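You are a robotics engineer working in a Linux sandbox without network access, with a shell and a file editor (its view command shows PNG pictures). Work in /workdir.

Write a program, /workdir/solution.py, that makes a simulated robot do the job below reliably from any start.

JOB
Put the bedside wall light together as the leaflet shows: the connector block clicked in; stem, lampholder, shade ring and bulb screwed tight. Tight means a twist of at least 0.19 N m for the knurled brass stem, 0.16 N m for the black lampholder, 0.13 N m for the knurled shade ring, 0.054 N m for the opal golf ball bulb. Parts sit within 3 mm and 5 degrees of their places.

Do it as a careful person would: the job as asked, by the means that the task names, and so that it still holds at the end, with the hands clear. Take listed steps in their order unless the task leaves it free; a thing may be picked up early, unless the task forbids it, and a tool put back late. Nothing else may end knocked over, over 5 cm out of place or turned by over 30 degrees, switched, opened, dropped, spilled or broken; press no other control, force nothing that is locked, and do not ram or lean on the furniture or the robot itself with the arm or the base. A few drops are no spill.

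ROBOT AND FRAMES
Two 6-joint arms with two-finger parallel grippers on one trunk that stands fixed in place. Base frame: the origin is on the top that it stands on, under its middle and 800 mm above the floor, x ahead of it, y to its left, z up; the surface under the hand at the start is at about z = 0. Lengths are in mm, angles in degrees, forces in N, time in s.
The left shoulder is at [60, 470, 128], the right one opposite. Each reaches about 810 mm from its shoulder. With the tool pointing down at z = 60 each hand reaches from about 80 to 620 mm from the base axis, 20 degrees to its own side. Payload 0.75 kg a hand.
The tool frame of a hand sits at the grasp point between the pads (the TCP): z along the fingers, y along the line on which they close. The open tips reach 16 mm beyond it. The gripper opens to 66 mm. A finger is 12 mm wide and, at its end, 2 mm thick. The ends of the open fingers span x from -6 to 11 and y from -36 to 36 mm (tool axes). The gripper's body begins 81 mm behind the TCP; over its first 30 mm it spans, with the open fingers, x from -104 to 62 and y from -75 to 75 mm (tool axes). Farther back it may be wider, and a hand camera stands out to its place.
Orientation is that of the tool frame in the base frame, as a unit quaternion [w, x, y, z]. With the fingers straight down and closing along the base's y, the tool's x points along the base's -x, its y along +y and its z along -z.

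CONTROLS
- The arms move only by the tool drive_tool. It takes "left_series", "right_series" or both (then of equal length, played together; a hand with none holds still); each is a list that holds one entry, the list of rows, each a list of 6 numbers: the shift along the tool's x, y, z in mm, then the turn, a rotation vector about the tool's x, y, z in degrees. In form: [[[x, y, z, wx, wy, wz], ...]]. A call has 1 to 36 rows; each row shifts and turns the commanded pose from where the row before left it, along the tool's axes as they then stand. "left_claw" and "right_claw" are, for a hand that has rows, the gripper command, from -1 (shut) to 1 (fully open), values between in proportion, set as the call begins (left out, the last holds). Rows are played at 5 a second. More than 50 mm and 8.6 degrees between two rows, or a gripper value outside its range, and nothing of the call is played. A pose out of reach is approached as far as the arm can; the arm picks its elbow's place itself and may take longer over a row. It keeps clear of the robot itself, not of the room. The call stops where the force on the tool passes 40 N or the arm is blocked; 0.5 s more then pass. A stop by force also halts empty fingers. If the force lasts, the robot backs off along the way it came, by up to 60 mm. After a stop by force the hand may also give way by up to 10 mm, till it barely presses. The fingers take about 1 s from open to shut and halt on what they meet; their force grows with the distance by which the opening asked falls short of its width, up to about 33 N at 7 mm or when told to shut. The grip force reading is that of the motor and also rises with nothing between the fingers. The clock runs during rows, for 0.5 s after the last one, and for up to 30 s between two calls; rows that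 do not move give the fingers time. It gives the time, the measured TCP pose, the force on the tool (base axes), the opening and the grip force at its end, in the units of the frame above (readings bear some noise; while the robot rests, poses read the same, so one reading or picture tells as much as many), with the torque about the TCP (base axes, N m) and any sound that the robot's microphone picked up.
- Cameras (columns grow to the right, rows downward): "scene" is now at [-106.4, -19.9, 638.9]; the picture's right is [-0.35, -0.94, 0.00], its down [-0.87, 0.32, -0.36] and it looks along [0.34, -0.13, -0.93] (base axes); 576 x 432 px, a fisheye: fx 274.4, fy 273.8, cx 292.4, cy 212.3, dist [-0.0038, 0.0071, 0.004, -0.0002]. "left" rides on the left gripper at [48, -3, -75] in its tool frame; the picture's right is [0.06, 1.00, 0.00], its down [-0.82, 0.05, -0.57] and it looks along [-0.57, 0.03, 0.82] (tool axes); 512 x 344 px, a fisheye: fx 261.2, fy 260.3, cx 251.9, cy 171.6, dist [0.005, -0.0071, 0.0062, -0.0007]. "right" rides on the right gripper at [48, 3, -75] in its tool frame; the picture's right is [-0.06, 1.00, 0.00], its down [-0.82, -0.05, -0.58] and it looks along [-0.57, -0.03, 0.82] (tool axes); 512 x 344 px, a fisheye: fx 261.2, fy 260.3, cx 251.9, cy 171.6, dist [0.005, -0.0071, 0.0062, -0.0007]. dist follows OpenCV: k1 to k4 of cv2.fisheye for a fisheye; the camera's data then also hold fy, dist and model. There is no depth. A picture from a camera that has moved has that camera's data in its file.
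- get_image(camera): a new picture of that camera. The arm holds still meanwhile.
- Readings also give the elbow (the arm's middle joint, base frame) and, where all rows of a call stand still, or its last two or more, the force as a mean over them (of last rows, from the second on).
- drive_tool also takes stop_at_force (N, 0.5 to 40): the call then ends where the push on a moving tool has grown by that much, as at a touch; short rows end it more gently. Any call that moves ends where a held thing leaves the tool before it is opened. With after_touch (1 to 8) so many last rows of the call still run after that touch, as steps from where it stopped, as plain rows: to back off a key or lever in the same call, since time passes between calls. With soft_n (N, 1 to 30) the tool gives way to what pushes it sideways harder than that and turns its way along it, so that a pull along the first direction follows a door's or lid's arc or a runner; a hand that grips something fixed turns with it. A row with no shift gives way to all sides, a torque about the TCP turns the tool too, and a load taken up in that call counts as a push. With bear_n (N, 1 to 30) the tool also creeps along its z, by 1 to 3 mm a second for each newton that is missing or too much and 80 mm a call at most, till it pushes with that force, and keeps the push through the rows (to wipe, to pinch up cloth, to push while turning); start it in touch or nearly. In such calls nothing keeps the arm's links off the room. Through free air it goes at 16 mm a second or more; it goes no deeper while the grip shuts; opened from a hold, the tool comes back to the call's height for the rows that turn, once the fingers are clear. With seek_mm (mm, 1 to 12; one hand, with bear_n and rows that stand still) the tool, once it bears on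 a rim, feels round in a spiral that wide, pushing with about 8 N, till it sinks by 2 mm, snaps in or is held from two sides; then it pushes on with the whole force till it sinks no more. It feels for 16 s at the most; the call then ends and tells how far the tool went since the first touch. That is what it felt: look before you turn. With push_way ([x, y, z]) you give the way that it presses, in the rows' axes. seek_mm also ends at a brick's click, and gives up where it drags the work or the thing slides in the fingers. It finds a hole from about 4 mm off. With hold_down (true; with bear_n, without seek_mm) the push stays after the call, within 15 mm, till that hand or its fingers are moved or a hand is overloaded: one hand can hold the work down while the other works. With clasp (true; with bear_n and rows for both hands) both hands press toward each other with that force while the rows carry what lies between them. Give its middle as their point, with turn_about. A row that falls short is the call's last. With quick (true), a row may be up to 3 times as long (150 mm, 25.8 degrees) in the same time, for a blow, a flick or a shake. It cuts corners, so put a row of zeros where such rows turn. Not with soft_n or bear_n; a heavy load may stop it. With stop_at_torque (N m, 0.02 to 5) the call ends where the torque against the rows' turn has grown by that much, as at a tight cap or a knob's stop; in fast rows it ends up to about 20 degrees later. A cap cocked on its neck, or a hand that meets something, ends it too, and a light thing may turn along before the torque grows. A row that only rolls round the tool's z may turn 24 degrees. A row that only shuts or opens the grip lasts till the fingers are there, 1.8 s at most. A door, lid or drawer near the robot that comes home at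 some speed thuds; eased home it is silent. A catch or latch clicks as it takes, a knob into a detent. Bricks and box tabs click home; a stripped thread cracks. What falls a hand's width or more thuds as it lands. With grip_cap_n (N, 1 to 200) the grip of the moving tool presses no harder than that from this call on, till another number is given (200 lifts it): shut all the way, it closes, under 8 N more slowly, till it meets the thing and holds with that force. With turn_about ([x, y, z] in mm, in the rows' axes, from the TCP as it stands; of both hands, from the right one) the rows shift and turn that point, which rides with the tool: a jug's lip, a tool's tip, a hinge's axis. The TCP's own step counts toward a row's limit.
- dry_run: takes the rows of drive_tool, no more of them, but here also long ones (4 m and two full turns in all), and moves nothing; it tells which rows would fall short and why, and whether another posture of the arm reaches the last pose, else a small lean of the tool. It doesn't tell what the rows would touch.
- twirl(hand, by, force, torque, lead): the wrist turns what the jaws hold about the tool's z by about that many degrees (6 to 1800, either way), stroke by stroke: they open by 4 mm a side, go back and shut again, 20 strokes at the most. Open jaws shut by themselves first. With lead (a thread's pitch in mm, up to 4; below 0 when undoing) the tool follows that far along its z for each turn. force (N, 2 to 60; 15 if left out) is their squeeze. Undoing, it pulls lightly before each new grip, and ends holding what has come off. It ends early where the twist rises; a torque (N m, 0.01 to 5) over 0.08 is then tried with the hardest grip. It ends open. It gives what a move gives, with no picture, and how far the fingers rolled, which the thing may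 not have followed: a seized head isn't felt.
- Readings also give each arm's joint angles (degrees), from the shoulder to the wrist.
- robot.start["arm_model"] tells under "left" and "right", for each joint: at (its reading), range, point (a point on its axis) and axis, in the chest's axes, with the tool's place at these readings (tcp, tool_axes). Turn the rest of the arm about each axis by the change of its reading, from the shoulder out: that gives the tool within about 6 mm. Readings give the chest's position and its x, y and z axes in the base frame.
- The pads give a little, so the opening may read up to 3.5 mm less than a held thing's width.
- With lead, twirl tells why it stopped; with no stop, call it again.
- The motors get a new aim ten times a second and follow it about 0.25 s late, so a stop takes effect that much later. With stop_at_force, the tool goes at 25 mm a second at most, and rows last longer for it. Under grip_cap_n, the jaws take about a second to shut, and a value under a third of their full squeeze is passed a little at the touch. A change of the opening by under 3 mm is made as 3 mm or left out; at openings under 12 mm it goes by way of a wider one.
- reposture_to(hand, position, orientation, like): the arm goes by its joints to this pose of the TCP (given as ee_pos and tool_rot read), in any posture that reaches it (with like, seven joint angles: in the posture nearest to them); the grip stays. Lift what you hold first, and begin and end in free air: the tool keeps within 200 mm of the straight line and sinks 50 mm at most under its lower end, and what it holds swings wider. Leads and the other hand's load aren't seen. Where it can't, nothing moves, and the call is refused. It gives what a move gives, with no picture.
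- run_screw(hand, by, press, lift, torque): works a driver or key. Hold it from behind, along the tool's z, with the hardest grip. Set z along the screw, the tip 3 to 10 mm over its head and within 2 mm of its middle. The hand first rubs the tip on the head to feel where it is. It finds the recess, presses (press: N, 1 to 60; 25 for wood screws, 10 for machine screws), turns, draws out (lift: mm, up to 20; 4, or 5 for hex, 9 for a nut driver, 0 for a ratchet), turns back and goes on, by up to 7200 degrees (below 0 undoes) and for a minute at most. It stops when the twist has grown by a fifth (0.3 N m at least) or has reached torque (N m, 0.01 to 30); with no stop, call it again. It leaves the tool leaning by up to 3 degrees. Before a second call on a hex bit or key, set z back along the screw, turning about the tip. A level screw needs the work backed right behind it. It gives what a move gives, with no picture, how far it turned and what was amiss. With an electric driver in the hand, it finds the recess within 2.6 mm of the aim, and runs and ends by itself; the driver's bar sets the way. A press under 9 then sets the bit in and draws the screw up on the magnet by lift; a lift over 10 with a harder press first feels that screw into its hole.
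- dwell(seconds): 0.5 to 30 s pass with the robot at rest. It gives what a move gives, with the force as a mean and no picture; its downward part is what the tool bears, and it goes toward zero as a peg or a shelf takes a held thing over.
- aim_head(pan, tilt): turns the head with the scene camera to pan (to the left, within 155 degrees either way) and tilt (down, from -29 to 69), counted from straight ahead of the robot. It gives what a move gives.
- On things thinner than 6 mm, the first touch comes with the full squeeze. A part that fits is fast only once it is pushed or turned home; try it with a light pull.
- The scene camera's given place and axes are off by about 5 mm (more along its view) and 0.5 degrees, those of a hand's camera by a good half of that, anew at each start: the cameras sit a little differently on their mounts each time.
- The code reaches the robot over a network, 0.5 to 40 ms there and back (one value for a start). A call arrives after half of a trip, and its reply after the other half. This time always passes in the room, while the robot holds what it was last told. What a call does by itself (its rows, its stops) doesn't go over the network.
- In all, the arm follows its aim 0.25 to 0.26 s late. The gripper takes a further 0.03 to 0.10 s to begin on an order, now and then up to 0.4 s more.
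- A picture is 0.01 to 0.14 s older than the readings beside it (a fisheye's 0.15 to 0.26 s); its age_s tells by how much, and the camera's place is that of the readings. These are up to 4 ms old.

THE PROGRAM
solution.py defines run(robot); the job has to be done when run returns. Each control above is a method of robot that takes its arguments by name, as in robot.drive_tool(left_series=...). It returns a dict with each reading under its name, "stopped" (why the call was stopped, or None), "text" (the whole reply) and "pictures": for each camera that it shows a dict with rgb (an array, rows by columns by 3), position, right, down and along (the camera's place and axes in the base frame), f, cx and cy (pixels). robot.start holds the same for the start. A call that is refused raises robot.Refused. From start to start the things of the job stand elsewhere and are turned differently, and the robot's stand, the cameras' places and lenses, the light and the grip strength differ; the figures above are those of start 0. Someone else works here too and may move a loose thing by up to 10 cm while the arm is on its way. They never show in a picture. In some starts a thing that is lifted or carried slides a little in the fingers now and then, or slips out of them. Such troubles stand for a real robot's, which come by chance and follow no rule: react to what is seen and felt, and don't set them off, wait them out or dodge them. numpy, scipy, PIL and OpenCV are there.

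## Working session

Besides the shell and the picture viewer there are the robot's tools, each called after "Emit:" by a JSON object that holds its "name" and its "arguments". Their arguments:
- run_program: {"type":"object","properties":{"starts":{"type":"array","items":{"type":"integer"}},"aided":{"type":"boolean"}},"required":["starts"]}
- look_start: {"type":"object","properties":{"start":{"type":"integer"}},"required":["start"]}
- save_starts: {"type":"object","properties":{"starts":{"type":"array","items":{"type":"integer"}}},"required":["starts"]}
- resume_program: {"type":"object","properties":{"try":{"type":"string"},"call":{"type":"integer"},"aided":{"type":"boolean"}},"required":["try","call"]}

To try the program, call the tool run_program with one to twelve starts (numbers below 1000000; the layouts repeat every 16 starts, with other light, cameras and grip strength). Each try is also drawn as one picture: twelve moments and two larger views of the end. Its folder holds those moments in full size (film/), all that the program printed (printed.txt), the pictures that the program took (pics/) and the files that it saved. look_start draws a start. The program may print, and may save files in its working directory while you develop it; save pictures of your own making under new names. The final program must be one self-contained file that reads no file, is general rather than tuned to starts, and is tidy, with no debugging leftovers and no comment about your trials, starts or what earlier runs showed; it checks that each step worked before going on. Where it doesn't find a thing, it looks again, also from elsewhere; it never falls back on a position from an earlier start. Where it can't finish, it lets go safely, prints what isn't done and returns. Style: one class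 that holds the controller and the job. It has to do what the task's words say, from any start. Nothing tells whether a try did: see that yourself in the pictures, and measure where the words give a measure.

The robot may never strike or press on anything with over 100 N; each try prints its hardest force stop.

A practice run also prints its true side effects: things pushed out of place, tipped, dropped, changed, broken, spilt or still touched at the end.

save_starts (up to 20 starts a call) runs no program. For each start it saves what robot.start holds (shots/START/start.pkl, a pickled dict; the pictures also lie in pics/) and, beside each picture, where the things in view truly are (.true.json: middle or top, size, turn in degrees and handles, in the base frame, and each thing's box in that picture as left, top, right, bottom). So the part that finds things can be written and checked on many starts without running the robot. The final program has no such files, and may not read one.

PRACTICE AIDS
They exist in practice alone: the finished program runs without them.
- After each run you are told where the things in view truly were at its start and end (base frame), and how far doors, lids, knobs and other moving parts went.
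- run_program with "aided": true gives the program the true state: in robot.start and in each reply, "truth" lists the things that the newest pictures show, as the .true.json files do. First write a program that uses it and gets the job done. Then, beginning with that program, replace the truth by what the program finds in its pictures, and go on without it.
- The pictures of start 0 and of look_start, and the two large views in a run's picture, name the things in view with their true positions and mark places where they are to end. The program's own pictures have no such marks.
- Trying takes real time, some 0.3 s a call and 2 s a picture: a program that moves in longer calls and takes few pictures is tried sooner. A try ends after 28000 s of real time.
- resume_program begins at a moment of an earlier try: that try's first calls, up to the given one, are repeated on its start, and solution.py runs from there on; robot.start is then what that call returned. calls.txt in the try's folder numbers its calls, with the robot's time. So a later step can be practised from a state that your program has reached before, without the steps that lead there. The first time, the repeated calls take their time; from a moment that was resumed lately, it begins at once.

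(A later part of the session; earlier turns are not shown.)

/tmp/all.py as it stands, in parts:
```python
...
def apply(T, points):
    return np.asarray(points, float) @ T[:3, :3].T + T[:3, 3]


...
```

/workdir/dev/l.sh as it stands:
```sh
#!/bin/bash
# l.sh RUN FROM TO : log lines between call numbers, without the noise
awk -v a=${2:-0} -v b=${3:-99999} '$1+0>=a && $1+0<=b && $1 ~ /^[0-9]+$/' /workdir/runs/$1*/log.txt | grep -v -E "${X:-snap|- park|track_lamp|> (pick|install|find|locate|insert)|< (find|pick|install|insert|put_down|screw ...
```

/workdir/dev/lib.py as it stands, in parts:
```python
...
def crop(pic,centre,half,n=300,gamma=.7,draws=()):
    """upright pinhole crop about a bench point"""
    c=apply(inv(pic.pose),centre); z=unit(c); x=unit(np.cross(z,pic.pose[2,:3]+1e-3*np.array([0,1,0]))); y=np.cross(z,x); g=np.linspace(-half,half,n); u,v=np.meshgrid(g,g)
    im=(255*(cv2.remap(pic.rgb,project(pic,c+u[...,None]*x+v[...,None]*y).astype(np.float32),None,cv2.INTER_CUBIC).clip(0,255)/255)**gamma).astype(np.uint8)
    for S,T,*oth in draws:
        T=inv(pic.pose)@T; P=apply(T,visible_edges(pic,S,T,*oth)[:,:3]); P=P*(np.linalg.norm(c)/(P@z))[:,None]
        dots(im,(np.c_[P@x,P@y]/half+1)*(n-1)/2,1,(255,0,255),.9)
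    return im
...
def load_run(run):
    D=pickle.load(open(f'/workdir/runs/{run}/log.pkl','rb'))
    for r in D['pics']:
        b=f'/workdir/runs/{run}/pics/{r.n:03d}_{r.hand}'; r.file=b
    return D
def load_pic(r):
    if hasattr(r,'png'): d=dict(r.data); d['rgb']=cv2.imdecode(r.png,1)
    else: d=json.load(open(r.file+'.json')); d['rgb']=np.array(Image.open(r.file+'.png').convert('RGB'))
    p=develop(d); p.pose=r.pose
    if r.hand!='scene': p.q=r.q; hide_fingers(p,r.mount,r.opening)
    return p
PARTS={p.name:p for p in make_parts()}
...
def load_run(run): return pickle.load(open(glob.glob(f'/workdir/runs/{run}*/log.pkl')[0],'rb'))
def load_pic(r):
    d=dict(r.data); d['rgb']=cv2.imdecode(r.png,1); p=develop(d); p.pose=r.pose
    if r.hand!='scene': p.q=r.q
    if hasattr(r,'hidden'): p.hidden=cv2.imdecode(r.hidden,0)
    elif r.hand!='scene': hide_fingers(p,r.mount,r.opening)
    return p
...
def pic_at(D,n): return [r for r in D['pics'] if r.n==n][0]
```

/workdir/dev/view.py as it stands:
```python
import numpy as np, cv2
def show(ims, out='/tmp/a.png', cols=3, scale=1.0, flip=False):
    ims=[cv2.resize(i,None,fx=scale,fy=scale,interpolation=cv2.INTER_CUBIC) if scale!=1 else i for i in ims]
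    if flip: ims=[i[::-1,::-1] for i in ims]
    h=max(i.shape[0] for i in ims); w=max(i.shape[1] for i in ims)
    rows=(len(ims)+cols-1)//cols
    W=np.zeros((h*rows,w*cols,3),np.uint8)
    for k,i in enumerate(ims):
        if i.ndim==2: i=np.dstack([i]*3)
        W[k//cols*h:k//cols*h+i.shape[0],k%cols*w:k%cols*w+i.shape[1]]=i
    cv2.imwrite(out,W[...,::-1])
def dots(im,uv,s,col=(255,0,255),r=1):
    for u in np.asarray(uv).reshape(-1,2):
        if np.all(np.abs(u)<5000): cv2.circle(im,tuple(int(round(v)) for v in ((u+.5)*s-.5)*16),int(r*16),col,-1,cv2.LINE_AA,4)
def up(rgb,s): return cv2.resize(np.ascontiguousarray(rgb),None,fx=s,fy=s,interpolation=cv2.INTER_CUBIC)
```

```bash
cd /workdir; grep -n "MARK" runs/026_start3/log.txt | head -20; W=230 dev/l.sh 026_start3 150 262 | tail -50
```

```text
32:  33   76  == MARK find connector block
76:  60  127  == MARK inspect connector block
87:  64  134  == MARK find brass cover
127:  88  181  == MARK inspect brass cover
138:  92  188  == MARK find stem
172: 116  239  == MARK find stem
246: 201  423  == MARK inspect stem
255: 205  432  == MARK find stem
295: 247  510  == MARK find stem
325: 277  559  == MARK find stem
355: 307  607  == MARK find stem
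385: 337  656  == MARK find stem
415: 367  704  == MARK find stem
449: 401  762   == MARK stop
 151 302 fit stem <[0.0 0.0 61.7] t0.0 h0> -> <[-0.4 -0.3 58.5] t0.8 h0> 0.52 of 95
 153 306 - shut [l [0.2 -0.3 96.0] t0 r-165 o24.1 F[-1.7 5.6 1.0] tw-0.00] 
 153 306 - regrip [l [0.2 -0.3 96.0] t0 r-165 o24.1 F[-1.7 5.6 1.0] tw-0.00] stem: mine [0.0 0.0 87.6] t0.0 ERR [0.0 0.0 -0.4] t0 y-18 
 155 314 - stroke False [l [-1.4 -0.3 94.8] t0 r165 o24.1 F[-0.7 0.0 4.1] tw0.00] 
 159 320 fit stem <[0.0 0.0 58.8] t0.0 h0> -> <[0.1 0.3 57.4] t1.2 h0> 0.43 of 99
 162 326 - shut [l [-0.3 0.2 93.2] t0 r-165 o24.1 F[-1.7 2.8 3.3] tw-0.00] 
 162 326 - regrip [l [-0.3 0.2 93.2] t0 r-165 o24.1 F[-1.7 2.8 3.3] tw-0.00] stem: mine [0.0 0.0 86.3] t0.0 ERR [0.0 0.0 -0.7] t0 y11 
 164 337 - stroke False [l [-2.1 -1.8 92.1] t0 r80 o24.1 F[-1.8 0.7 2.9] tw0.03] 
 168 343 fit stem <[0.0 0.0 57.7] t0.0 h0> -> <[-0.5 -0.2 56.1] t0.9 h0> 0.51 of 101
 170 347 - shut [l [-0.3 0.3 91.2] t0 r-165 o24.1 F[4.9 -10.3 0.3] tw0.01] 
 170 347 - regrip [l [-0.3 0.3 91.2] t0 r-165 o24.1 F[4.9 -10.3 0.3] tw0.01] stem: mine [0.0 0.0 84.4] t0.0 ERR [0.0 0.0 -1.6] t0 y126 
 172 362 - stroke False [l [-1.4 -1.3 90.8] t0 r80 o24.1 F[1.6 -5.5 -0.4] tw0.04] 
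 176 368 fit stem <[0.0 0.0 56.0] t0.0 h0> -> <[0.3 -1.0 57.2] t0.4 h-0> 0.51 of 94
 177 371 - shut [l [0.3 0.7 90.9] t0 r-165 o24.1 F[1.7 -2.3 0.1] tw-0.01] 
 177 371 - regrip [l [0.3 0.7 90.9] t0 r-165 o24.1 F[1.7 -2.3 0.1] tw-0.01] stem: mine [0.0 0.0 84.1] t0.0 ERR [0.0 0.0 -0.9] t0 y-113 
 179 383 - stroke False [l [-0.9 -1.7 89.9] t0 r80 o24.1 F[0.8 -2.6 4.1] tw0.03] 
 183 388 fit stem <[0.0 0.0 56.0] t0.0 h0> -> <[-0.6 -0.0 54.5] t0.3 h0> 0.28 of 85
 186 394 - shut [l [-0.4 -0.2 90.2] t0 r-165 o24.1 F[3.8 -7.2 0.7] tw0.04] 
 186 394 - regrip [l [-0.4 -0.2 90.2] t0 r-165 o24.1 F[3.8 -7.2 0.7] tw0.04] stem: mine [0.0 0.0 83.5] t0.0 ERR [0.0 0.0 -0.5] t0 y2 
 188 395 !! stopped in row 9 (left hand): the torque grew by the amount asked; the commanded pose is now the measured one | None
 188 399 - stroke True [l [2.9 -0.9 90.0] t1 r-117 o24.1 F[1.5 -1.9 0.5] tw-0.06] 
 192 402 fit stem <[0.0 0.0 56.0] t0.0 h0> -> <[-0.4 -0.4 55.0] t1.1 h-0> 0.22 of 64
 195 408 - shut [l [0.4 0.6 90.6] t0 r-165 o24.1 F[3.3 -7.8 4.6] tw-0.02] 
 195 408 - regrip [l [0.4 0.6 90.6] t0 r-165 o24.1 F[3.3 -7.8 4.6] tw-0.02] stem: mine [0.0 0.0 83.5] t0.0 ERR [0.0 0.0 0.5] t0 y-48 
 196 410 - shut [l [0.4 0.7 90.7] t0 r-165 o23.4 F[0.9 -2.4 1.8] tw0.04] 
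 197 410 !! stopped in row 12 (left hand): the torque grew by the amount asked; the commanded pose is now the measured one | None
 197 417 roll to -137.1 at -157.4 tw -0.02
 197 417 - tighten True [l [1.0 0.9 90.4] t0 r-157 o23.4 F[2.4 -4.1 1.4] tw-0.02] 
 201 423 == MARK inspect stem
 201 423 > inspect stem
 205 432 fit stem <[0.0 0.0 56.0] t0.0 h0> -> <[-1.1 -0.8 56.3] t1.6 h-0> 0.34 of 183
 205 432 fit stem <[0.0 0.0 59.8] t0.0 h0> -> <[0.2 -0.5 57.3] t1.5 h-0> 0.31 of 214
 205 432 fit stem <[0.0 0.0 63.7] t0.0 h0> -> <[-2.5 0.2 62.6] t3.9 h0> 0.22 of 218
 205 432 fit stem <[0.0 0.0 67.5] t0.0 h0> -> <[-2.6 -0.4 67.8] t4.0 h-0> 0.17 of 222
 205 432 < inspect False stem: mine [-0.2 -1.1 84.8] t1.5 ERR [-0.2 -1.1 1.8] t0 y-54 
 205 432 == MARK find stem
 211 447 < locate False stem: mine [1.8 -2.1 79.2] t3.0 ERR [1.8 -2.1 -3.8] t0 y-54 
 215 462 < locate False stem: mine [1.8 -2.1 79.2] t3.0 ERR [1.8 -2.1 -3.8] t0 y-54 
 221 470 < locate False stem: mine [4.0 -11.8 75.3] t12.5 ERR [4.0 -11.8 -7.7] t0 y-54 
 247 510 XX find it is nowhere to be seen
 247 510 > recover move(left tilt 0 w 24 final True <[-103.4 49.2 12.3] t0.0 h-75> -> <[0.0 0.0 56.0] t0.0 h-60>)
 247 510 < recover 
 247 510 == MARK find stem
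 251 520 < locate False stem: unknown; true [0.0 0.0 83.0] 
```

```bash
cd /workdir; cat > /tmp/t.py <<'E'
import pickle,sys,numpy as np
from types import SimpleNamespace
for s in (1,2,4,13):
    D=pickle.load(open(f'runs/026_start{s}/log.pkl','rb'))
    calls=D['calls']; print('==',s)
    i0=[i for i,(n,k,r) in enumerate(calls) if k.get('stop_at_torque')==.02][0]
    for i in range(i0,len(calls)):
        n,k,r=calls[i]
        if 'stop_at_torque' not in k: continue
        h='right' if 'right_series' in k else 'left'
        rows=np.array(k[h+'_series'][0])
        print(i,k['stop_at_torque'],'sum %.1f'%rows[:,5].sum(), 'q',r[h+'_joint angles'][6],'M',r[h+'_moment'][2],'F',r[h+'_wrist_force'][2],'o',r[h+'_opening'],(r['stopped'] or '')[:18], '%.1f'%(r['time']-calls[i-1][2]['time']))
E
python3 /tmp/t.py | head -64
```

```text
== 1
667 0.02 sum -14.0 q -0.1 M 0.0 F -6.0 o 42.8 stopped in row 3 ( 1.1
668 0.035 sum -14.0 q -0.5 M 0.02 F -5.0 o 42.8 stopped in row 4 ( 1.2
669 0.05 sum -14.0 q -0.9 M -0.04 F -6.8 o 42.8 stopped in row 5 ( 1.5
670 0.07 sum -14.0 q -14.4 M -0.09 F 6.3 o 42.8  10.6
671 0.3 sum -35.0 q -49.4 M -0.06 F 11.3 o 42.8  7.7
672 0.02 sum 14.0 q -36.2 M 0.07 F 1.9 o 42.8  13.7
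673 0.02 sum 14.0 q -22.1 M 0.01 F 0.8 o 42.8  7.8
674 0.02 sum 14.0 q -8.2 M 0.02 F -6.9 o 42.8 stopped in row 36  13.6
675 0.03 sum 14.0 q -7.7 M -0.01 F -2.8 o 42.8 stopped in row 4 ( 1.1
676 0.04 sum 14.0 q -7.5 M -0.02 F -3.9 o 42.8 stopped in row 4 ( 1.3
677 0.055 sum 14.0 q -5.8 M -0.1 F -5.4 o 42.8 stopped in row 7 ( 2.7
678 0.07 sum 14.0 q -1.9 M -0.01 F -2.6 o 42.8 stopped in row 13  4.3
679 0.09 sum 14.0 q 4.1 M -0.01 F -3.6 o 42.8 stopped in row 20  6.8
680 0.12 sum 14.0 q 10.3 M -0.03 F -4.1 o 42.8 stopped in row 20  5.7
681 0.16 sum 14.0 q 10.7 M -0.07 F -3.5 o 42.8 stopped in row 5 ( 1.5
== 2
624 0.02 sum -14.0 q -0.4 M 0.03 F -1.5 o 43.5 stopped in row 4 ( 1.2
625 0.035 sum -14.0 q -0.6 M -0.03 F -2.8 o 43.5 stopped in row 4 ( 1.4
626 0.05 sum -14.0 q -1.0 M -0.02 F -2.5 o 43.5 stopped in row 4 ( 1.3
627 0.07 sum -14.0 q -14.2 M -0.08 F -3.4 o 43.5  10.9
628 0.3 sum -35.0 q -49.3 M -0.01 F -3.5 o 43.5  7.7
629 0.02 sum 14.0 q -36.2 M 0.03 F -0.4 o 43.5  10.1
630 0.02 sum 14.0 q -22.3 M 0.04 F -1.3 o 43.5  7.8
631 0.02 sum 14.0 q -8.4 M 0.1 F 4.7 o 43.5  14.9
632 0.02 sum 14.0 q 5.6 M 0.09 F -1.0 o 43.5  13.7
633 0.02 sum 14.0 q 7.0 M -0.03 F -2.3 o 43.5 stopped in row 5 ( 1.7
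634 0.03 sum 14.0 q 7.0 M 0.01 F -3.2 o 43.5 stopped in row 4 ( 1.2
635 0.04 sum 14.0 q 7.1 M 0.01 F -1.7 o 43.5 stopped in row 4 ( 1.2
636 0.055 sum 14.0 q 7.3 M -0.01 F -3.1 o 43.5 stopped in row 4 ( 1.3
637 0.07 sum 14.0 q 7.4 M -0.01 F -2.6 o 43.5 stopped in row 4 ( 1.4
638 0.09 sum 14.0 q 7.5 M 0.05 F -1.8 o 43.5 stopped in row 5 ( 1.3
639 0.12 sum 14.0 q 7.7 M 0.02 F -2.1 o 43.5 stopped in row 5 ( 1.3
640 0.16 sum 14.0 q 8.1 M -0.02 F -2.7 o 43.5 stopped in row 5 ( 1.6
== 4
552 0.02 sum -14.0 q -0.5 M 0.02 F 5.5 o 42.8 stopped in row 3 ( 1.1
553 0.035 sum -14.0 q -0.7 M 0.06 F 5.0 o 42.8 stopped in row 4 ( 1.2
554 0.05 sum -14.0 q -1.0 M 0.0 F 4.8 o 42.8 stopped in row 4 ( 1.3
555 0.07 sum -14.0 q -1.6 M -0.01 F 5.5 o 42.8 stopped in row 4 ( 1.3
556 0.09 sum -14.0 q -14.7 M -0.11 F -1.8 o 42.8  12.1
557 0.3 sum -35.0 q -49.8 M -0.04 F -2.3 o 42.8  7.8
558 0.02 sum 14.0 q -36.6 M 0.06 F 6.4 o 42.8  11.7
559 0.02 sum 14.0 q -22.9 M 0.1 F 0.9 o 42.6  14.5
560 0.02 sum 14.0 q -8.7 M 0.09 F -2.9 o 42.6  15.4
561 0.02 sum 14.0 q -0.2 M 0.04 F 4.4 o 42.6 stopped in row 24  10.3
562 0.03 sum 14.0 q -0.1 M 0.0 F 5.6 o 42.6 stopped in row 4 ( 1.3
563 0.04 sum 14.0 q 0.0 M 0.01 F 4.8 o 42.6 stopped in row 4 ( 1.2
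564 0.055 sum 14.0 q 0.2 M 0.0 F 5.8 o 42.6 stopped in row 4 ( 1.3
565 0.07 sum 14.0 q 0.3 M 0.05 F 5.4 o 42.6 stopped in row 5 ( 1.3
566 0.09 sum 14.0 q 0.5 M 0.01 F 6.2 o 42.6 stopped in row 4 ( 1.4
567 0.12 sum 14.0 q 0.6 M 0.03 F 6.3 o 42.6 stopped in row 4 ( 1.4
568 0.16 sum 14.0 q 1.0 M 0.0 F 5.5 o 42.6 stopped in row 5 ( 1.5
== 13
597 0.02 sum -14.0 q 0.3 M 0.02 F 0.9 o 43.3 stopped in row 4 ( 1.3
598 0.035 sum -14.0 q 0.7 M 0.02 F 0.5 o 43.3 stopped in row 4 ( 1.3
599 0.05 sum -14.0 q 1.0 M 0.06 F 0.3 o 43.3 stopped in row 5 ( 1.3
600 0.07 sum -14.0 q 1.5 M 0.02 F 0.4 o 43.3 stopped in row 5 ( 1.4
601 0.09 sum -14.0 q 14.4 M -0.07 F 0.6 o 43.3  11.3
602 0.3 sum -35.0 q 49.8 M -0.01 F 6.9 o 43.3  7.7
603 0.02 sum 14.0 q 36.4 M 0.02 F -3.2 o 43.3  10.9
604 0.02 sum 14.0 q 22.4 M 0.03 F -0.9 o 43.3  7.7
605 0.02 sum 14.0 q 10.1 M 0.01 F 0.1 o 43.3 stopped in row 33  12.6
606 0.03 sum 14.0 q 9.7 M 0.0 F -0.1 o 43.3 stopped in row 4 ( 1.2
607 0.04 sum 14.0 q 9.2 M 0.02 F -0.2 o 43.3 stopped in row 5 ( 1.4
```

```bash
cd /workdir; for s in 1 2 3 4 5 6 7 13; do echo "== $s: $(grep -E "roll to|- tighten|> screw" runs/026_start$s/log.txt | awk '/> screw/{printf " | %s", $NF} /roll to/{r=$7} /tighten/{printf " %s%s", substr($5,1,1), r}')"; done; for s in 1 2 3 4 5 6 7 13; do echo "== $s"; grep -E "< inspect" runs/026_start$s/log.txt | sed -E 's/ +/ /g; s/\[ /[/g; s/: mine.*ERR/ /' | awk '{$1="";$2="";$3="";$4=""; printf "%s;", $0}' | sed -E 's/ +/ /g; s/ y-?[0-9]+//g'; echo; done
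```

```text
== 1:  | stem T-157.5 | lampholder T-156.9 | ring T-155.2 | bulb T-159.9
== 2:  | stem T-157.9 | lampholder T-155.7 | ring T-158.7 | bulb T-161.7
== 3:  | stem T-157.4
== 4:  | stem T-141.8 | lampholder T-157.9 | ring T-154.5 | bulb T-153.8
== 5:  | stem T-157.1 | lampholder T-157.3 | ring T-155.6 | bulb T-150.1
== 6:  | stem | stem T-153.7 | lampholder T-156.0 | ring T-156.5
== 7:  | stem T-157.5 | lampholder T-152.0 | ring T-162.9 | bulb T-163.1
== 13:  | stem T-160.2 | lampholder T-152.4 | ring T-155.7 | bulb T-154.8
== 1
 True connector block [-0.1 0.1 1.4] t0; True brass cover [-0.2 0.7 0.8] t0; True stem [0.1 -0.4 0.4] t0; True cup [0.4 0.2 0.3] t0; True lampholder [-0.7 -0.9 1.8] t0; True shade [1.4 1.1 0.4] t0; True shade ring [-0.7 -0.6 -0.6] t0; True bulb [-0.5 -0.3 0.8] t0; True bulb [-0.4 -0.2 0.3] t0;
== 2
 True connector block [-0.2 0.1 1.5] t0; True brass cover [0.0 0.9 1.0] t0; True stem [0.0 -0.1 0.6] t0; True cup [-0.4 0.2 0.6] t0; True lampholder [-0.2 -0.1 1.3] t0; True shade [1.7 0.2 0.4] t0; True shade ring [-0.9 -0.8 -0.4] t0; True bulb [-0.3 -0.1 0.6] t0; True bulb [-0.2 -0.1 0.3] t0;
== 3
 True connector block [-0.1 -0.1 1.1] t0; True brass cover [-0.6 0.7 0.6] t0; False stem [-0.2 -1.1 1.8] t0;
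== 4
 True connector block [-0.1 0.1 1.4] t0; True brass cover [-0.3 0.3 0.8] t0; True stem [-0.4 -0.1 1.7] t0; True cup [0.4 -0.2 0.3] t0; True lampholder [-1.0 0.7 1.4] t0; True shade [0.5 1.6 0.1] t0; True shade ring [-0.2 -0.1 -1.0] t0; True bulb [-0.1 -0.2 0.2] t0; True bulb [-0.1 0.0 0.8] t0;
== 5
 True connector block [-0.1 0.1 1.3] t0; True brass cover [-0.4 0.9 1.0] t0; True stem [-0.6 -0.1 1.1] t0; True cup [0.1 0.5 0.8] t0; True lampholder [-0.7 0.3 1.9] t0; True shade [-0.5 -0.4 1.2] t0; True shade ring [0.2 0.1 -0.9] t0; True bulb [-0.9 0.8 1.4] t0; True bulb [-0.7 0.2 1.5] t0;
== 6
 True connector block [-0.0 0.1 1.3] t0; True brass cover [-0.3 0.4 0.5] t0; True stem [-0.8 -0.7 1.0] t0; True stem [-0.1 -0.6 1.4] t0; True cup [-1.1 0.0 0.8] t0; True lampholder [-0.8 0.0 1.1] t0; True shade [1.7 0.3 0.8] t0; True shade ring [-0.8 -0.6 -0.8] t0; False bulb [17.2 -16.1 27.0] t121;
== 7
 True connector block [0.6 -0.3 0.8] t0; True connector block [-0.4 0.4 1.7] t0; True brass cover [0.0 0.6 0.7] t0; True stem [-0.5 -0.5 0.8] t0; True cup [-0.7 0.7 1.2] t0; True lampholder [-0.7 0.3 1.3] t0; True shade [-0.4 1.7 -0.0] t0; True shade ring [-0.2 -0.1 -1.0] t0; True bulb [-0.4 -0.3 0.7] t0; True bulb [-0.4 -0.2 1.3] t0;
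== 13
 True connector block [-0.2 0.1 1.3] t0; True brass cover [-0.0 -0.3 0.8] t0; True stem [-0.6 0.4 1.5] t0; True cup [-0.3 0.1 1.0] t0; True lampholder [-0.9 0.7 1.5] t0; True shade [0.0 -0.7 0.6] t0; True shade ring [-0.5 0.2 -0.6] t0; True bulb [-0.6 0.5 0.9] t0; True bulb [-0.5 0.1 0.3] t0;
```

```bash
cd /workdir; grep -n "MARK" runs/026_start6/log.txt | tail -12; W=230 X="- park|track_lamp" dev/l.sh 026_start6 600 648 | tail -64
```

```text
495: 439  905  == MARK inspect lampholder
506: 443  914  == MARK find shade
529: 454  940  == MARK find shade
587: 499 1028  == MARK inspect shade
598: 503 1037  == MARK find shade ring
670: 582 1205  == MARK inspect shade ring
681: 586 1215  == MARK find bulb
735: 633 1302  == MARK inspect bulb
744: 637 1308  == MARK find bulb
780: 676 1384  == MARK find bulb
809: 709 1448  == MARK find bulb
840: 744 1516   == MARK stopgrep: invalid option -- ' '
Usage: grep [OPTION]... PATTERNS [FILE]...
Try 'grep --help' for more information.
```

```bash
cd /workdir; W=230 X="zzz|- park|track_lamp" dev/l.sh 026_start6 586 648 | tail -70
```

```text
 586 1215 fit shade ring <[0.0 0.0 140.2] t0.0 h0> -> <[-0.7 -1.6 140.0] t4.2 h0> 0.14 of 234
 586 1215 fit shade ring <[0.0 0.0 149.2] t0.0 h0> -> <[2.5 -1.1 151.2] t2.2 h0> 0.08 of 265
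 586 1215 < inspect True shade ring: mine [-0.8 -0.6 128.2] t0.7 ERR [-0.8 -0.6 -0.8] t0 y-74 
 586 1215 < fit cpu 7
 586 1215 > fit bulb
 586 1215 == MARK find bulb
 586 1215 > find bulb
 588 1219 - survey 
 588 1219 > locate bulb [141.4 -372.9 17.9]
 590 1226 . snap right [68.3 -360.4 156.0] sd [3.2 1.6] [-0.2 7.9] False
 592 1234 . snap right [106.6 -413.7 174.5] sd [3.2 1.6] [-0.2 7.9] False
 592 1234 < locate True bulb: mine [125.8 -365.5 28.1] t62.9 ERR [-4.2 1.5 -6.9] t92 y165 
 592 1234 < find cpu 4
 592 1234 - choose_move move(right tilt 15 w 45 final True <[149.9 -389.6 10.6] t62.9 h135> -> <[0.0 0.0 132.0] t0.0 h-30>) 
 595 1243 . snap left [-49.0 27.6 265.1] SIGHT sd [3.3 1.6] [1.5 4.1] True
 598 1252 . snap right [-48.0 -31.2 262.0] SIGHT sd [3.2 1.5] [0.2 8.2] True
 598 1252 > pick bulb move(right tilt 15 w 45 final True <[149.9 -389.6 10.6] t62.9 h135> -> <[0.0 0.0 132.0] t0.0 h-30>)
 600 1256 . snap right [34.1 -270.5 82.8] sd [3.2 1.5] [0.2 8.2] True
 600 1256 - confirm (<[151.6 -388.4 10.7] t63.2 h135>,1.9) [r [91.3 -329.8 70.7] t48 r129 o65.8 F[-0.4 1.5 3.1] tw-0.01] bulb: mine [127.3 -364.2 27.9] t63.2 ERR [-2.7 2.8 -7.1] t92 y165 
 603 1258 . snap right [45.2 -281.5 67.1] sd [3.2 1.5] [0.2 8.2] True
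 603 1258 - confirm (<[151.0 -389.4 10.8] t63.6 h134>,0.5) [r [103.2 -340.2 55.2] t48 r130 o65.8 F[-0.5 -1.4 -3.1] tw-0.05] bulb: mine [127.2 -364.7 27.8] t63.6 ERR [-2.8 2.3 -7.2] t92 y165 
 606 1265 - shut [r [115.7 -353.9 39.9] t49 r133 o43.5 F[-0.4 1.0 4.8] tw-0.06] 
 608 1267 . snap right [57.7 -295.4 79.2] sd [3.2 1.5] [0.2 8.2] True
 608 1267 - measure_held fit(0.73 of 45 x[-0.4 0.3 0.7 -1.4 -1.0 -0.2]) bulb: mine [126.0 -367.3 55.8] t64.6 ERR [-2.0 1.7 -7.2] t92 y160 grip <[-12.4 1.5 57.3] t164.0 h-5> 
 608 1267 < pick 
 608 1267 > install bulb move(right tilt 15 w 45 final True <[149.9 -389.6 10.6] t62.9 h135> -> <[0.0 0.0 132.0] t0.0 h-30>)
 608 1267 > insert right bulb <[0.0 0.0 132.0] t0.0 h-30>
 610 1273 . snap right [-18.4 13.3 300.5] sd [3.2 1.5] [0.2 8.2] True
 610 1273 - measure_held fit(0.69 of 48 x[0.1 0.2 0.3 1.6 -0.3 0.2]) bulb: mine [-0.7 -0.7 201.4] t2.0 ERR [-6.7 4.3 -1.6] t28 y-30 grip <[-12.6 0.3 57.5] t163.7 h1> 
 610 1273 - carry [r [2.6 -2.4 221.9] t15 r92 foot [-0.8 -2.0 163.2] t2.0 o43.5 F[-7.2 -11.5 -4.5] tw-0.05] 
 611 1273 . snap right [-18.4 13.3 300.6] sd [3.2 1.5] [0.2 8.2] True
 613 1277 . snap left [-47.8 137.6 229.8] SIGHT sd [3.3 1.6] [1.6 4.0] True
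 613 1277 - measure_held fit(0.43 of 113 x[-0.3 -0.4 0.1 1.9 1.5 0.3]) bulb: mine [-1.1 -0.8 201.5] t3.6 ERR [-7.1 4.2 -1.5] t28 y-30 grip <[-11.6 -1.8 57.9] t165.1 h8> 
 615 1280 . snap right [-20.2 10.1 287.2] sd [3.2 1.5] [0.2 8.2] True
 616 1280 . snap left [-47.3 137.0 230.8] SIGHT sd [3.3 1.6] [1.6 4.0] True
 616 1280 - measure_held fit(0.53 of 120 x[-0.2 0.3 0.0 -0.3 -4.7 -0.1]) bulb: mine [1.8 -1.0 188.7] t5.0 ERR [-5.2 4.0 -1.3] t29 y-33 grip <[-15.6 -1.2 56.7] t160.5 h5> 
 621 1286 - hover [r [3.6 -2.9 207.1] t19 r89 foot [0.3 -0.6 148.4] t0.4 o43.5 F[2.5 3.5 3.4] tw0.02] 
 622 1288 - lower <[-0.9 -0.0 143.9] t0.1 h-30> [r [2.5 -2.7 202.5] t20 r88 foot [-0.9 -0.0 143.9] t0.1 o43.5 F[8.4 10.9 2.8] tw-0.01] 
 623 1288 . snap right [-15.6 6.2 282.7] sd [3.2 1.5] [0.2 8.2] True
 624 1288 . snap left [-46.3 136.0 231.8] SIGHT sd [3.3 1.5] [1.6 4.0] True
 624 1288 - measure_held fit(0.54 of 105 x[-0.0 0.0 -0.1 -0.5 0.3 -0.1]) bulb: mine [-0.7 0.1 182.2] t0.6 ERR [-5.7 4.1 -0.8] t24 y-32 grip <[-15.4 -0.7 56.7] t160.8 h4> 
 625 1290 - lower <[-0.4 -0.3 141.0] t0.1 h-30> [r [2.7 -2.8 199.6] t19 r88 foot [-0.4 -0.3 141.0] t0.1 o43.5 F[2.2 1.5 3.3] tw0.04] 
 626 1290 . snap right [-15.8 7.0 279.7] sd [3.2 1.5] [0.2 8.2] True
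 627 1290 . snap left [-46.1 135.9 231.8] SIGHT sd [3.3 1.5] [1.5 3.9] True
 627 1290 - measure_held fit(0.61 of 105 x[0.1 -0.1 0.1 -0.2 0.8 -0.0]) bulb: mine [-0.8 -0.1 179.2] t0.7 ERR [-5.8 4.9 -0.8] t25 y-32 grip <[-14.6 -0.7 57.1] t161.6 h4> 
 628 1293 < insert <[0.0 0.0 132.0] t0.0 h-30> [r [2.9 -2.6 198.8] t19 r88 foot [-0.9 0.3 140.0] t0.6 o43.5 F[-3.5 -6.1 -1.4] tw0.01] 
 629 1295 - lower <[-1.1 -1.0 138.0] t0.4 h-30> [r [2.4 -3.2 196.8] t18 r88 foot [-1.1 -1.0 138.0] t0.4 o43.5 F[-1.5 -4.3 0.7] tw0.04] 
 631 1298 - release [r [2.7 -2.7 196.4] t18 r88 o60.6 F[1.5 1.6 2.1] tw0.02] 
 633 1302 - withdraw [r [14.5 -10.8 243.3] t19 r90 o65.6 F[3.2 5.3 4.2] tw-0.01] 
 633 1302 < install 
 633 1302 == MARK inspect bulb
 633 1302 > inspect bulb
 635 1305 . snap right [-109.6 -47.5 274.2] sd [3.5 2.1] [0.2 8.2] False
 637 1308 . snap right [-62.6 -130.2 233.1] SIGHT sd [3.2 1.6] [0.1 8.1] True
 637 1308 fit bulb <[0.0 0.0 132.0] t0.0 h0> -> <[-1.8 -1.5 129.8] t4.9 h-0> 0.24 of 173
 637 1308 fit bulb <[0.0 0.0 137.7] t0.0 h0> -> <[-0.2 -2.6 136.6] t4.9 h-0> 0.19 of 186
 637 1308 fit bulb <[0.0 0.0 143.3] t0.0 h0> -> <[-0.3 -2.4 144.7] t4.4 h0> 0.18 of 201
 637 1308 fit bulb <[0.0 0.0 149.0] t0.0 h0> -> <[0.5 -1.1 149.7] t0.4 h0> 0.20 of 219
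 637 1308 < inspect False bulb: mine [0.2 -1.1 188.0] t0.4 ERR [17.2 -16.1 27.0] t121 y119 
 637 1308 == MARK find bulb
 637 1308 > find bulb
 639 1311 - survey 
 639 1311 > locate bulb [182.1 -191.8 23.0]
 641 1317 . snap right [183.7 -236.5 174.7] sd [3.2 1.6] [0.1 8.1] True
 641 1317 < locate False bulb: mine [182.1 -191.8 23.0] t60.1 ERR [199.1 -206.8 -138.0] t121 y119 
 641 1317 > locate bulb [172.2 156.8 23.0]
 644 1325 . snap left [143.5 199.5 216.3] sd [3.6 2.2] [1.5 3.9] False
 644 1325 < locate False bulb: mine [182.1 -191.8 23.0] t60.1 ERR [199.1 -206.8 -138.0] t121 y119 
 644 1325 > locate bulb [198.6 102.1 23.4]
 646 1328 . snap left [151.0 125.7 219.1] sd [3.6 2.2] [1.5 3.9] False
```

View /workdir/runs/026_start6/film.png

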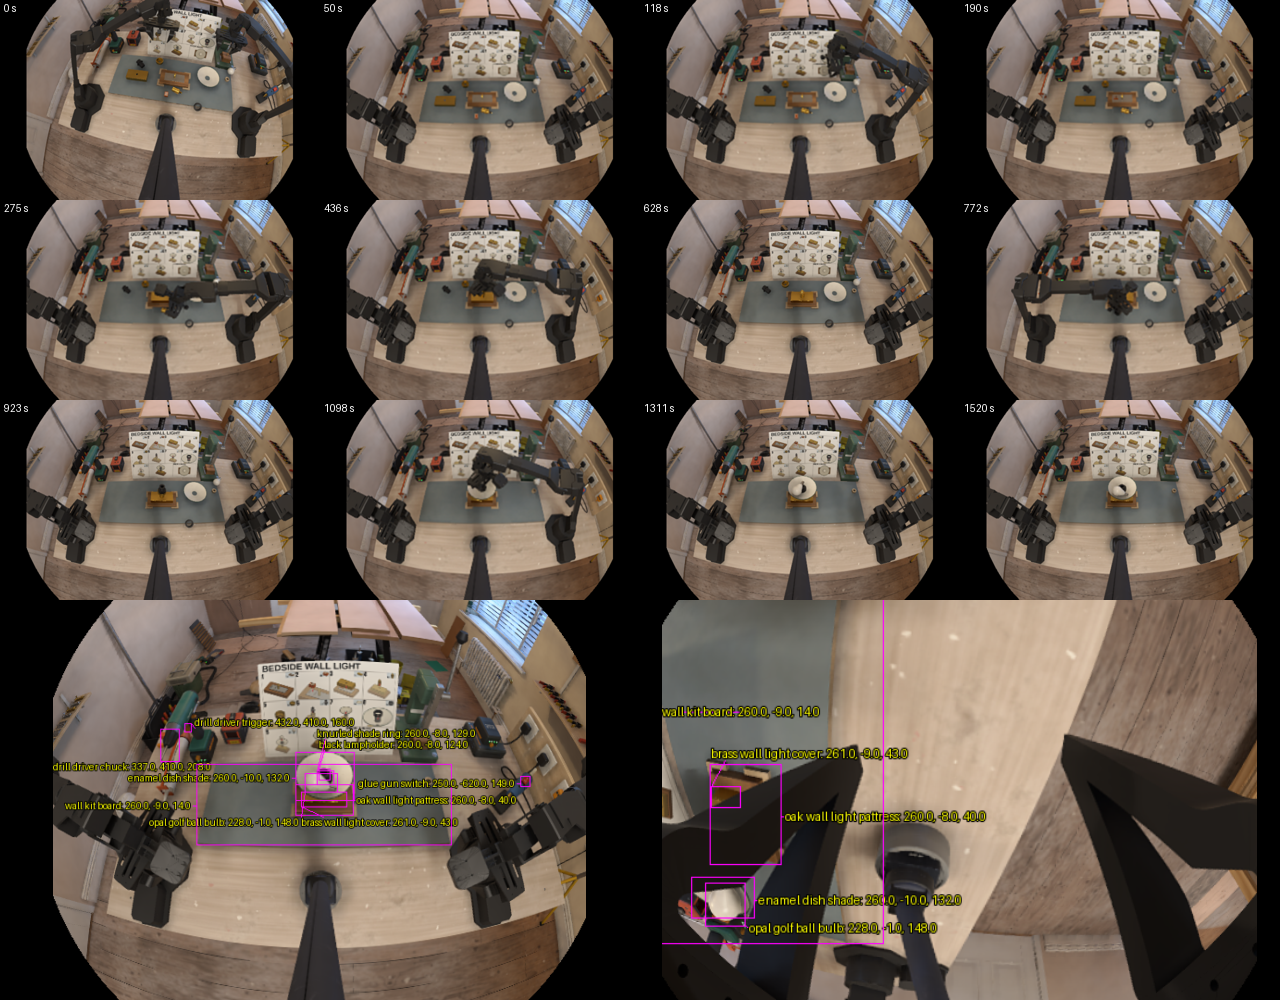

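```bash
cd /workdir; cat dev/lib.py | head -150
```

```text
import sys, pickle, glob, json, time
sys.path.insert(0,'/workdir/dev')
open('/tmp/all.py','w').write(''.join(open(f).read() for f in sorted(glob.glob('/workdir/src/[a-y]_*.py'))))
exec(compile(open('/tmp/all.py').read(),'/tmp/all.py','exec'))
from view import *
np.set_printoptions(precision=2,suppress=True,linewidth=170)
def draw(im,pic,solids,T,s,others=(),col=(255,0,255),r=.8):
    e=visible_edges(pic,solids,T,others)
    if len(e): dots(im,project(pic,apply(T,e[:,:3])),s,col,r)
def qmat(q): return Rotation.from_quat([q[1],q[2],q[3],q[0]]).as_matrix()
def fit_dims(make,d,items,iters=6,spread=(10,10,10,4,4,4),reach=3,prior=3.,verbose=True,basis=None):
    """items: list of [pic,T,others]; T is refined in place within spread. make(d)->solids"""
    d=np.array(d,float); d0=d.copy(); n=len(d); spread=np.array(spread,float)
    for it in range(iters):
        S=make(d); H=np.eye(n)/prior**2; g=(d0-d)/prior**2; sh=[]
        Sd=[make(d+1e-3*k) for k in np.eye(n)]
        for item in items:
            pic,T,oth=item
            f=fit_edges([(pic,S,lambda x:T@twist(x),oth)],spread,reaches=(reach,2)); T=item[1]=T@twist(f.x); sh.append(f.share)
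            eye=inv(T)[:3,3]; e=np.vstack([s.edges(eye) for s in S]); P=apply(T,e[:,:3])
            ok=shown(pic,project(pic,P))&in_sight(P,[(S,T)]+list(oth))
            E=[np.vstack([s.edges(eye) for s in SS]) for SS in Sd]
            if any(len(x)!=len(e) for x in E) or ok.sum()<8: continue
            e=e[ok]; at,nn=marks(pic,move_edges(T,e)); o,c=find_edges(pic,at,nn,e[:,9:],reach)
            A=np.array([np.sum((project(pic,apply(T,x[ok,:3]))-at)*nn,1)*1e3 for x in E]+[np.sum((project(pic,apply(T@twist(x),e[:,:3]))-at)*nn,1)*100 for x in .01*np.eye(6)]).T
            w=c/(1+(o/(reach/2))**2)**2*(np.abs(A).max(1)<30); M=A.T@(A*w[:,None]); v=A.T@(w*o); K=M[:n,n:]@np.linalg.inv(M[n:,n:]+np.diag(spread**-2))
            H+=M[:n,:n]-K@M[n:,:n]; g+=v[:n]-K@v[n:]
        d=d+np.linalg.solve(H,g)
    if verbose: print(d,'sd',np.sqrt(np.diag(np.linalg.inv(H))),'share',np.mean(sh).round(2),np.min(sh).round(2))
    return d
def crop(pic,centre,half,n=300,gamma=.7,draws=()):
    """upright pinhole crop about a bench point"""
    c=apply(inv(pic.pose),centre); z=unit(c); x=unit(np.cross(z,pic.pose[2,:3]+1e-3*np.array([0,1,0]))); y=np.cross(z,x); g=np.linspace(-half,half,n); u,v=np.meshgrid(g,g)
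    im=(255*(cv2.remap(pic.rgb,project(pic,c+u[...,None]*x+v[...,None]*y).astype(np.float32),None,cv2.INTER_CUBIC).clip(0,255)/255)**gamma).astype(np.uint8)
    for S,T,*oth in draws:
        T=inv(pic.pose)@T; P=apply(T,visible_edges(pic,S,T,*oth)[:,:3]); P=P*(np.linalg.norm(c)/(P@z))[:,None]
        dots(im,(np.c_[P@x,P@y]/half+1)*(n-1)/2,1,(255,0,255),.9)
    return im
def fit_shape(make,d,groups,iters=8,reach=3,prior=2.,spread=(5,5,5,4,4,4)):
    """groups: [T_bench, pictures]; shared dims d"""
    d=np.array(d,float)+.013; d0=d.copy(); n=len(d); spread=np.array(spread,float)
    for it in range(iters):
        S=make(d); H=np.eye(n)/prior**2; g=(d0-d)/prior**2; sh=[]; Sd=[make(d+1e-3*k) for k in np.eye(n)]
        for item in groups:
            T0=item[0]
            f=fit_edges([(p,S,lambda x,p=p:inv(p.pose)@T0@twist(x),()) for p in item[1]],spread,reaches=(reach,2) if it else (8,6,4,3)); item[0]=T0@twist(f.x); sh.append(f.share)
            M=np.zeros((n+6,n+6)); v=np.zeros(n+6)
            for pic in item[1]:
                T=inv(pic.pose)@item[0]; eye=inv(T)[:3,3]; e=np.vstack([s.edges(eye) for s in S]); P=apply(T,e[:,:3])
                ok=shown(pic,project(pic,P))&in_sight(P,[(S,T)]); E=[np.vstack([s.edges(eye) for s in SS]) for SS in Sd]
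                if any(len(x)!=len(e) for x in E) or ok.sum()<8: continue
                e=e[ok]; at,nn=marks(pic,move_edges(T,e)); o,c=find_edges(pic,at,nn,e[:,9:],reach)
                A=np.array([np.sum((project(pic,apply(T,x[ok,:3]))-at)*nn,1)*1e3 for x in E]+[np.sum((project(pic,apply(T@twist(x),e[:,:3]))-at)*nn,1)*100 for x in .01*np.eye(6)]).T
                w=c/(1+(o/(reach/2))**2)**2*(np.abs(A).max(1)<30); M+=A.T@(A*w[:,None]); v+=A.T@(w*o)
            K=M[:n,n:]@np.linalg.inv(M[n:,n:]+np.diag(spread**-2)); H+=M[:n,:n]-K@M[n:,:n]; g+=v[:n]-K@v[n:]
        d=d+np.linalg.solve(H,g)
    print(d,'sd',np.sqrt(np.diag(np.linalg.inv(H))),'share',np.round(sh,2))
    for T,_ in groups: print('   at',T[:3,3],'tilt %.1f'%angle_between(T[:3,2],UP),'head %.0f'%heading(T[:3,2]))
    return d
from PIL import Image
def load_run(run):
    D=pickle.load(open(f'/workdir/runs/{run}/log.pkl','rb'))
    for r in D['pics']:
        b=f'/workdir/runs/{run}/pics/{r.n:03d}_{r.hand}'; r.file=b
    return D
def load_pic(r):
    if hasattr(r,'png'): d=dict(r.data); d['rgb']=cv2.imdecode(r.png,1)
    else: d=json.load(open(r.file+'.json')); d['rgb']=np.array(Image.open(r.file+'.png').convert('RGB'))
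    p=develop(d); p.pose=r.pose
    if r.hand!='scene': p.q=r.q; hide_fingers(p,r.mount,r.opening)
    return p
PARTS={p.name:p for p in make_parts()}
def overlay(r,names=None,s=1.5,gamma=.6):
    p=load_pic(r); im=up((255*(p.rgb/255)**gamma).astype(np.uint8),s)
    for n,T in r.poses.items():
        if T is not None and (names is None or n in names): draw(im,p,PARTS[n].solids,inv(p.pose)@T,s)
    cv2.drawContours(im,[(c*s).astype(np.int32) for c in cv2.findContours(p.hidden,1,1)[0]],-1,(0,255,0),1)
    im=np.ascontiguousarray(im[::-1,::-1]) if r.hand!='scene' else im; cv2.putText(im,str(r.n),(5,20),0,.6,(255,255,0),2); return im
def load_run(run): return pickle.load(open(glob.glob(f'/workdir/runs/{run}*/log.pkl')[0],'rb'))
def load_pic(r):
    d=dict(r.data); d['rgb']=cv2.imdecode(r.png,1); p=develop(d); p.pose=r.pose
    if r.hand!='scene': p.q=r.q
    if hasattr(r,'hidden'): p.hidden=cv2.imdecode(r.hidden,0)
    elif r.hand!='scene': hide_fingers(p,r.mount,r.opening)
    return p
def offline(D,n):
    c=D['marks'][n]; s=Fitter(Record(start=c['start'],Refused=KeyError))
    for a,d in zip(s.arms,c['arms']): vars(a).update(d); a.held=a.held and [p for p in s.parts if p.name==a.held][0]
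    for p,d in zip(s.parts,c['parts']): vars(p).update(d)
    s.parts[0].seat[1,3]=c['clip']; s.scenery=KEEP_OUT+[(BENCH+FIXTURES,np.eye(4))]; s.landmarks=([BENCH[1:]]+[p.landmarks for p in s.parts if p.fitted])[-1]; return s
def pic_at(D,n): return [r for r in D['pics'] if r.n==n][0]
```

```bash
cd /workdir; cat > /tmp/t.py <<'E'
exec(open('dev/lib.py').read())
D=load_run('026_start6'); b=PARTS['bulb']; ims=[]
for n in (590,592,600,608,610,613,616,624):
    r=pic_at(D,n); p=load_pic(r); nxt=[x for x in D['pics'] if x.n>n][0]; T=r.poses['bulb'] if n>592 else pic_at(D,600).poses['bulb']
    ims.append(crop(p,apply(T,b.middle),55,300,1.,[(b.solids,T)]))
show(ims,cols=4)
E
python3 /tmp/t.py
```

```text
(no output)
```

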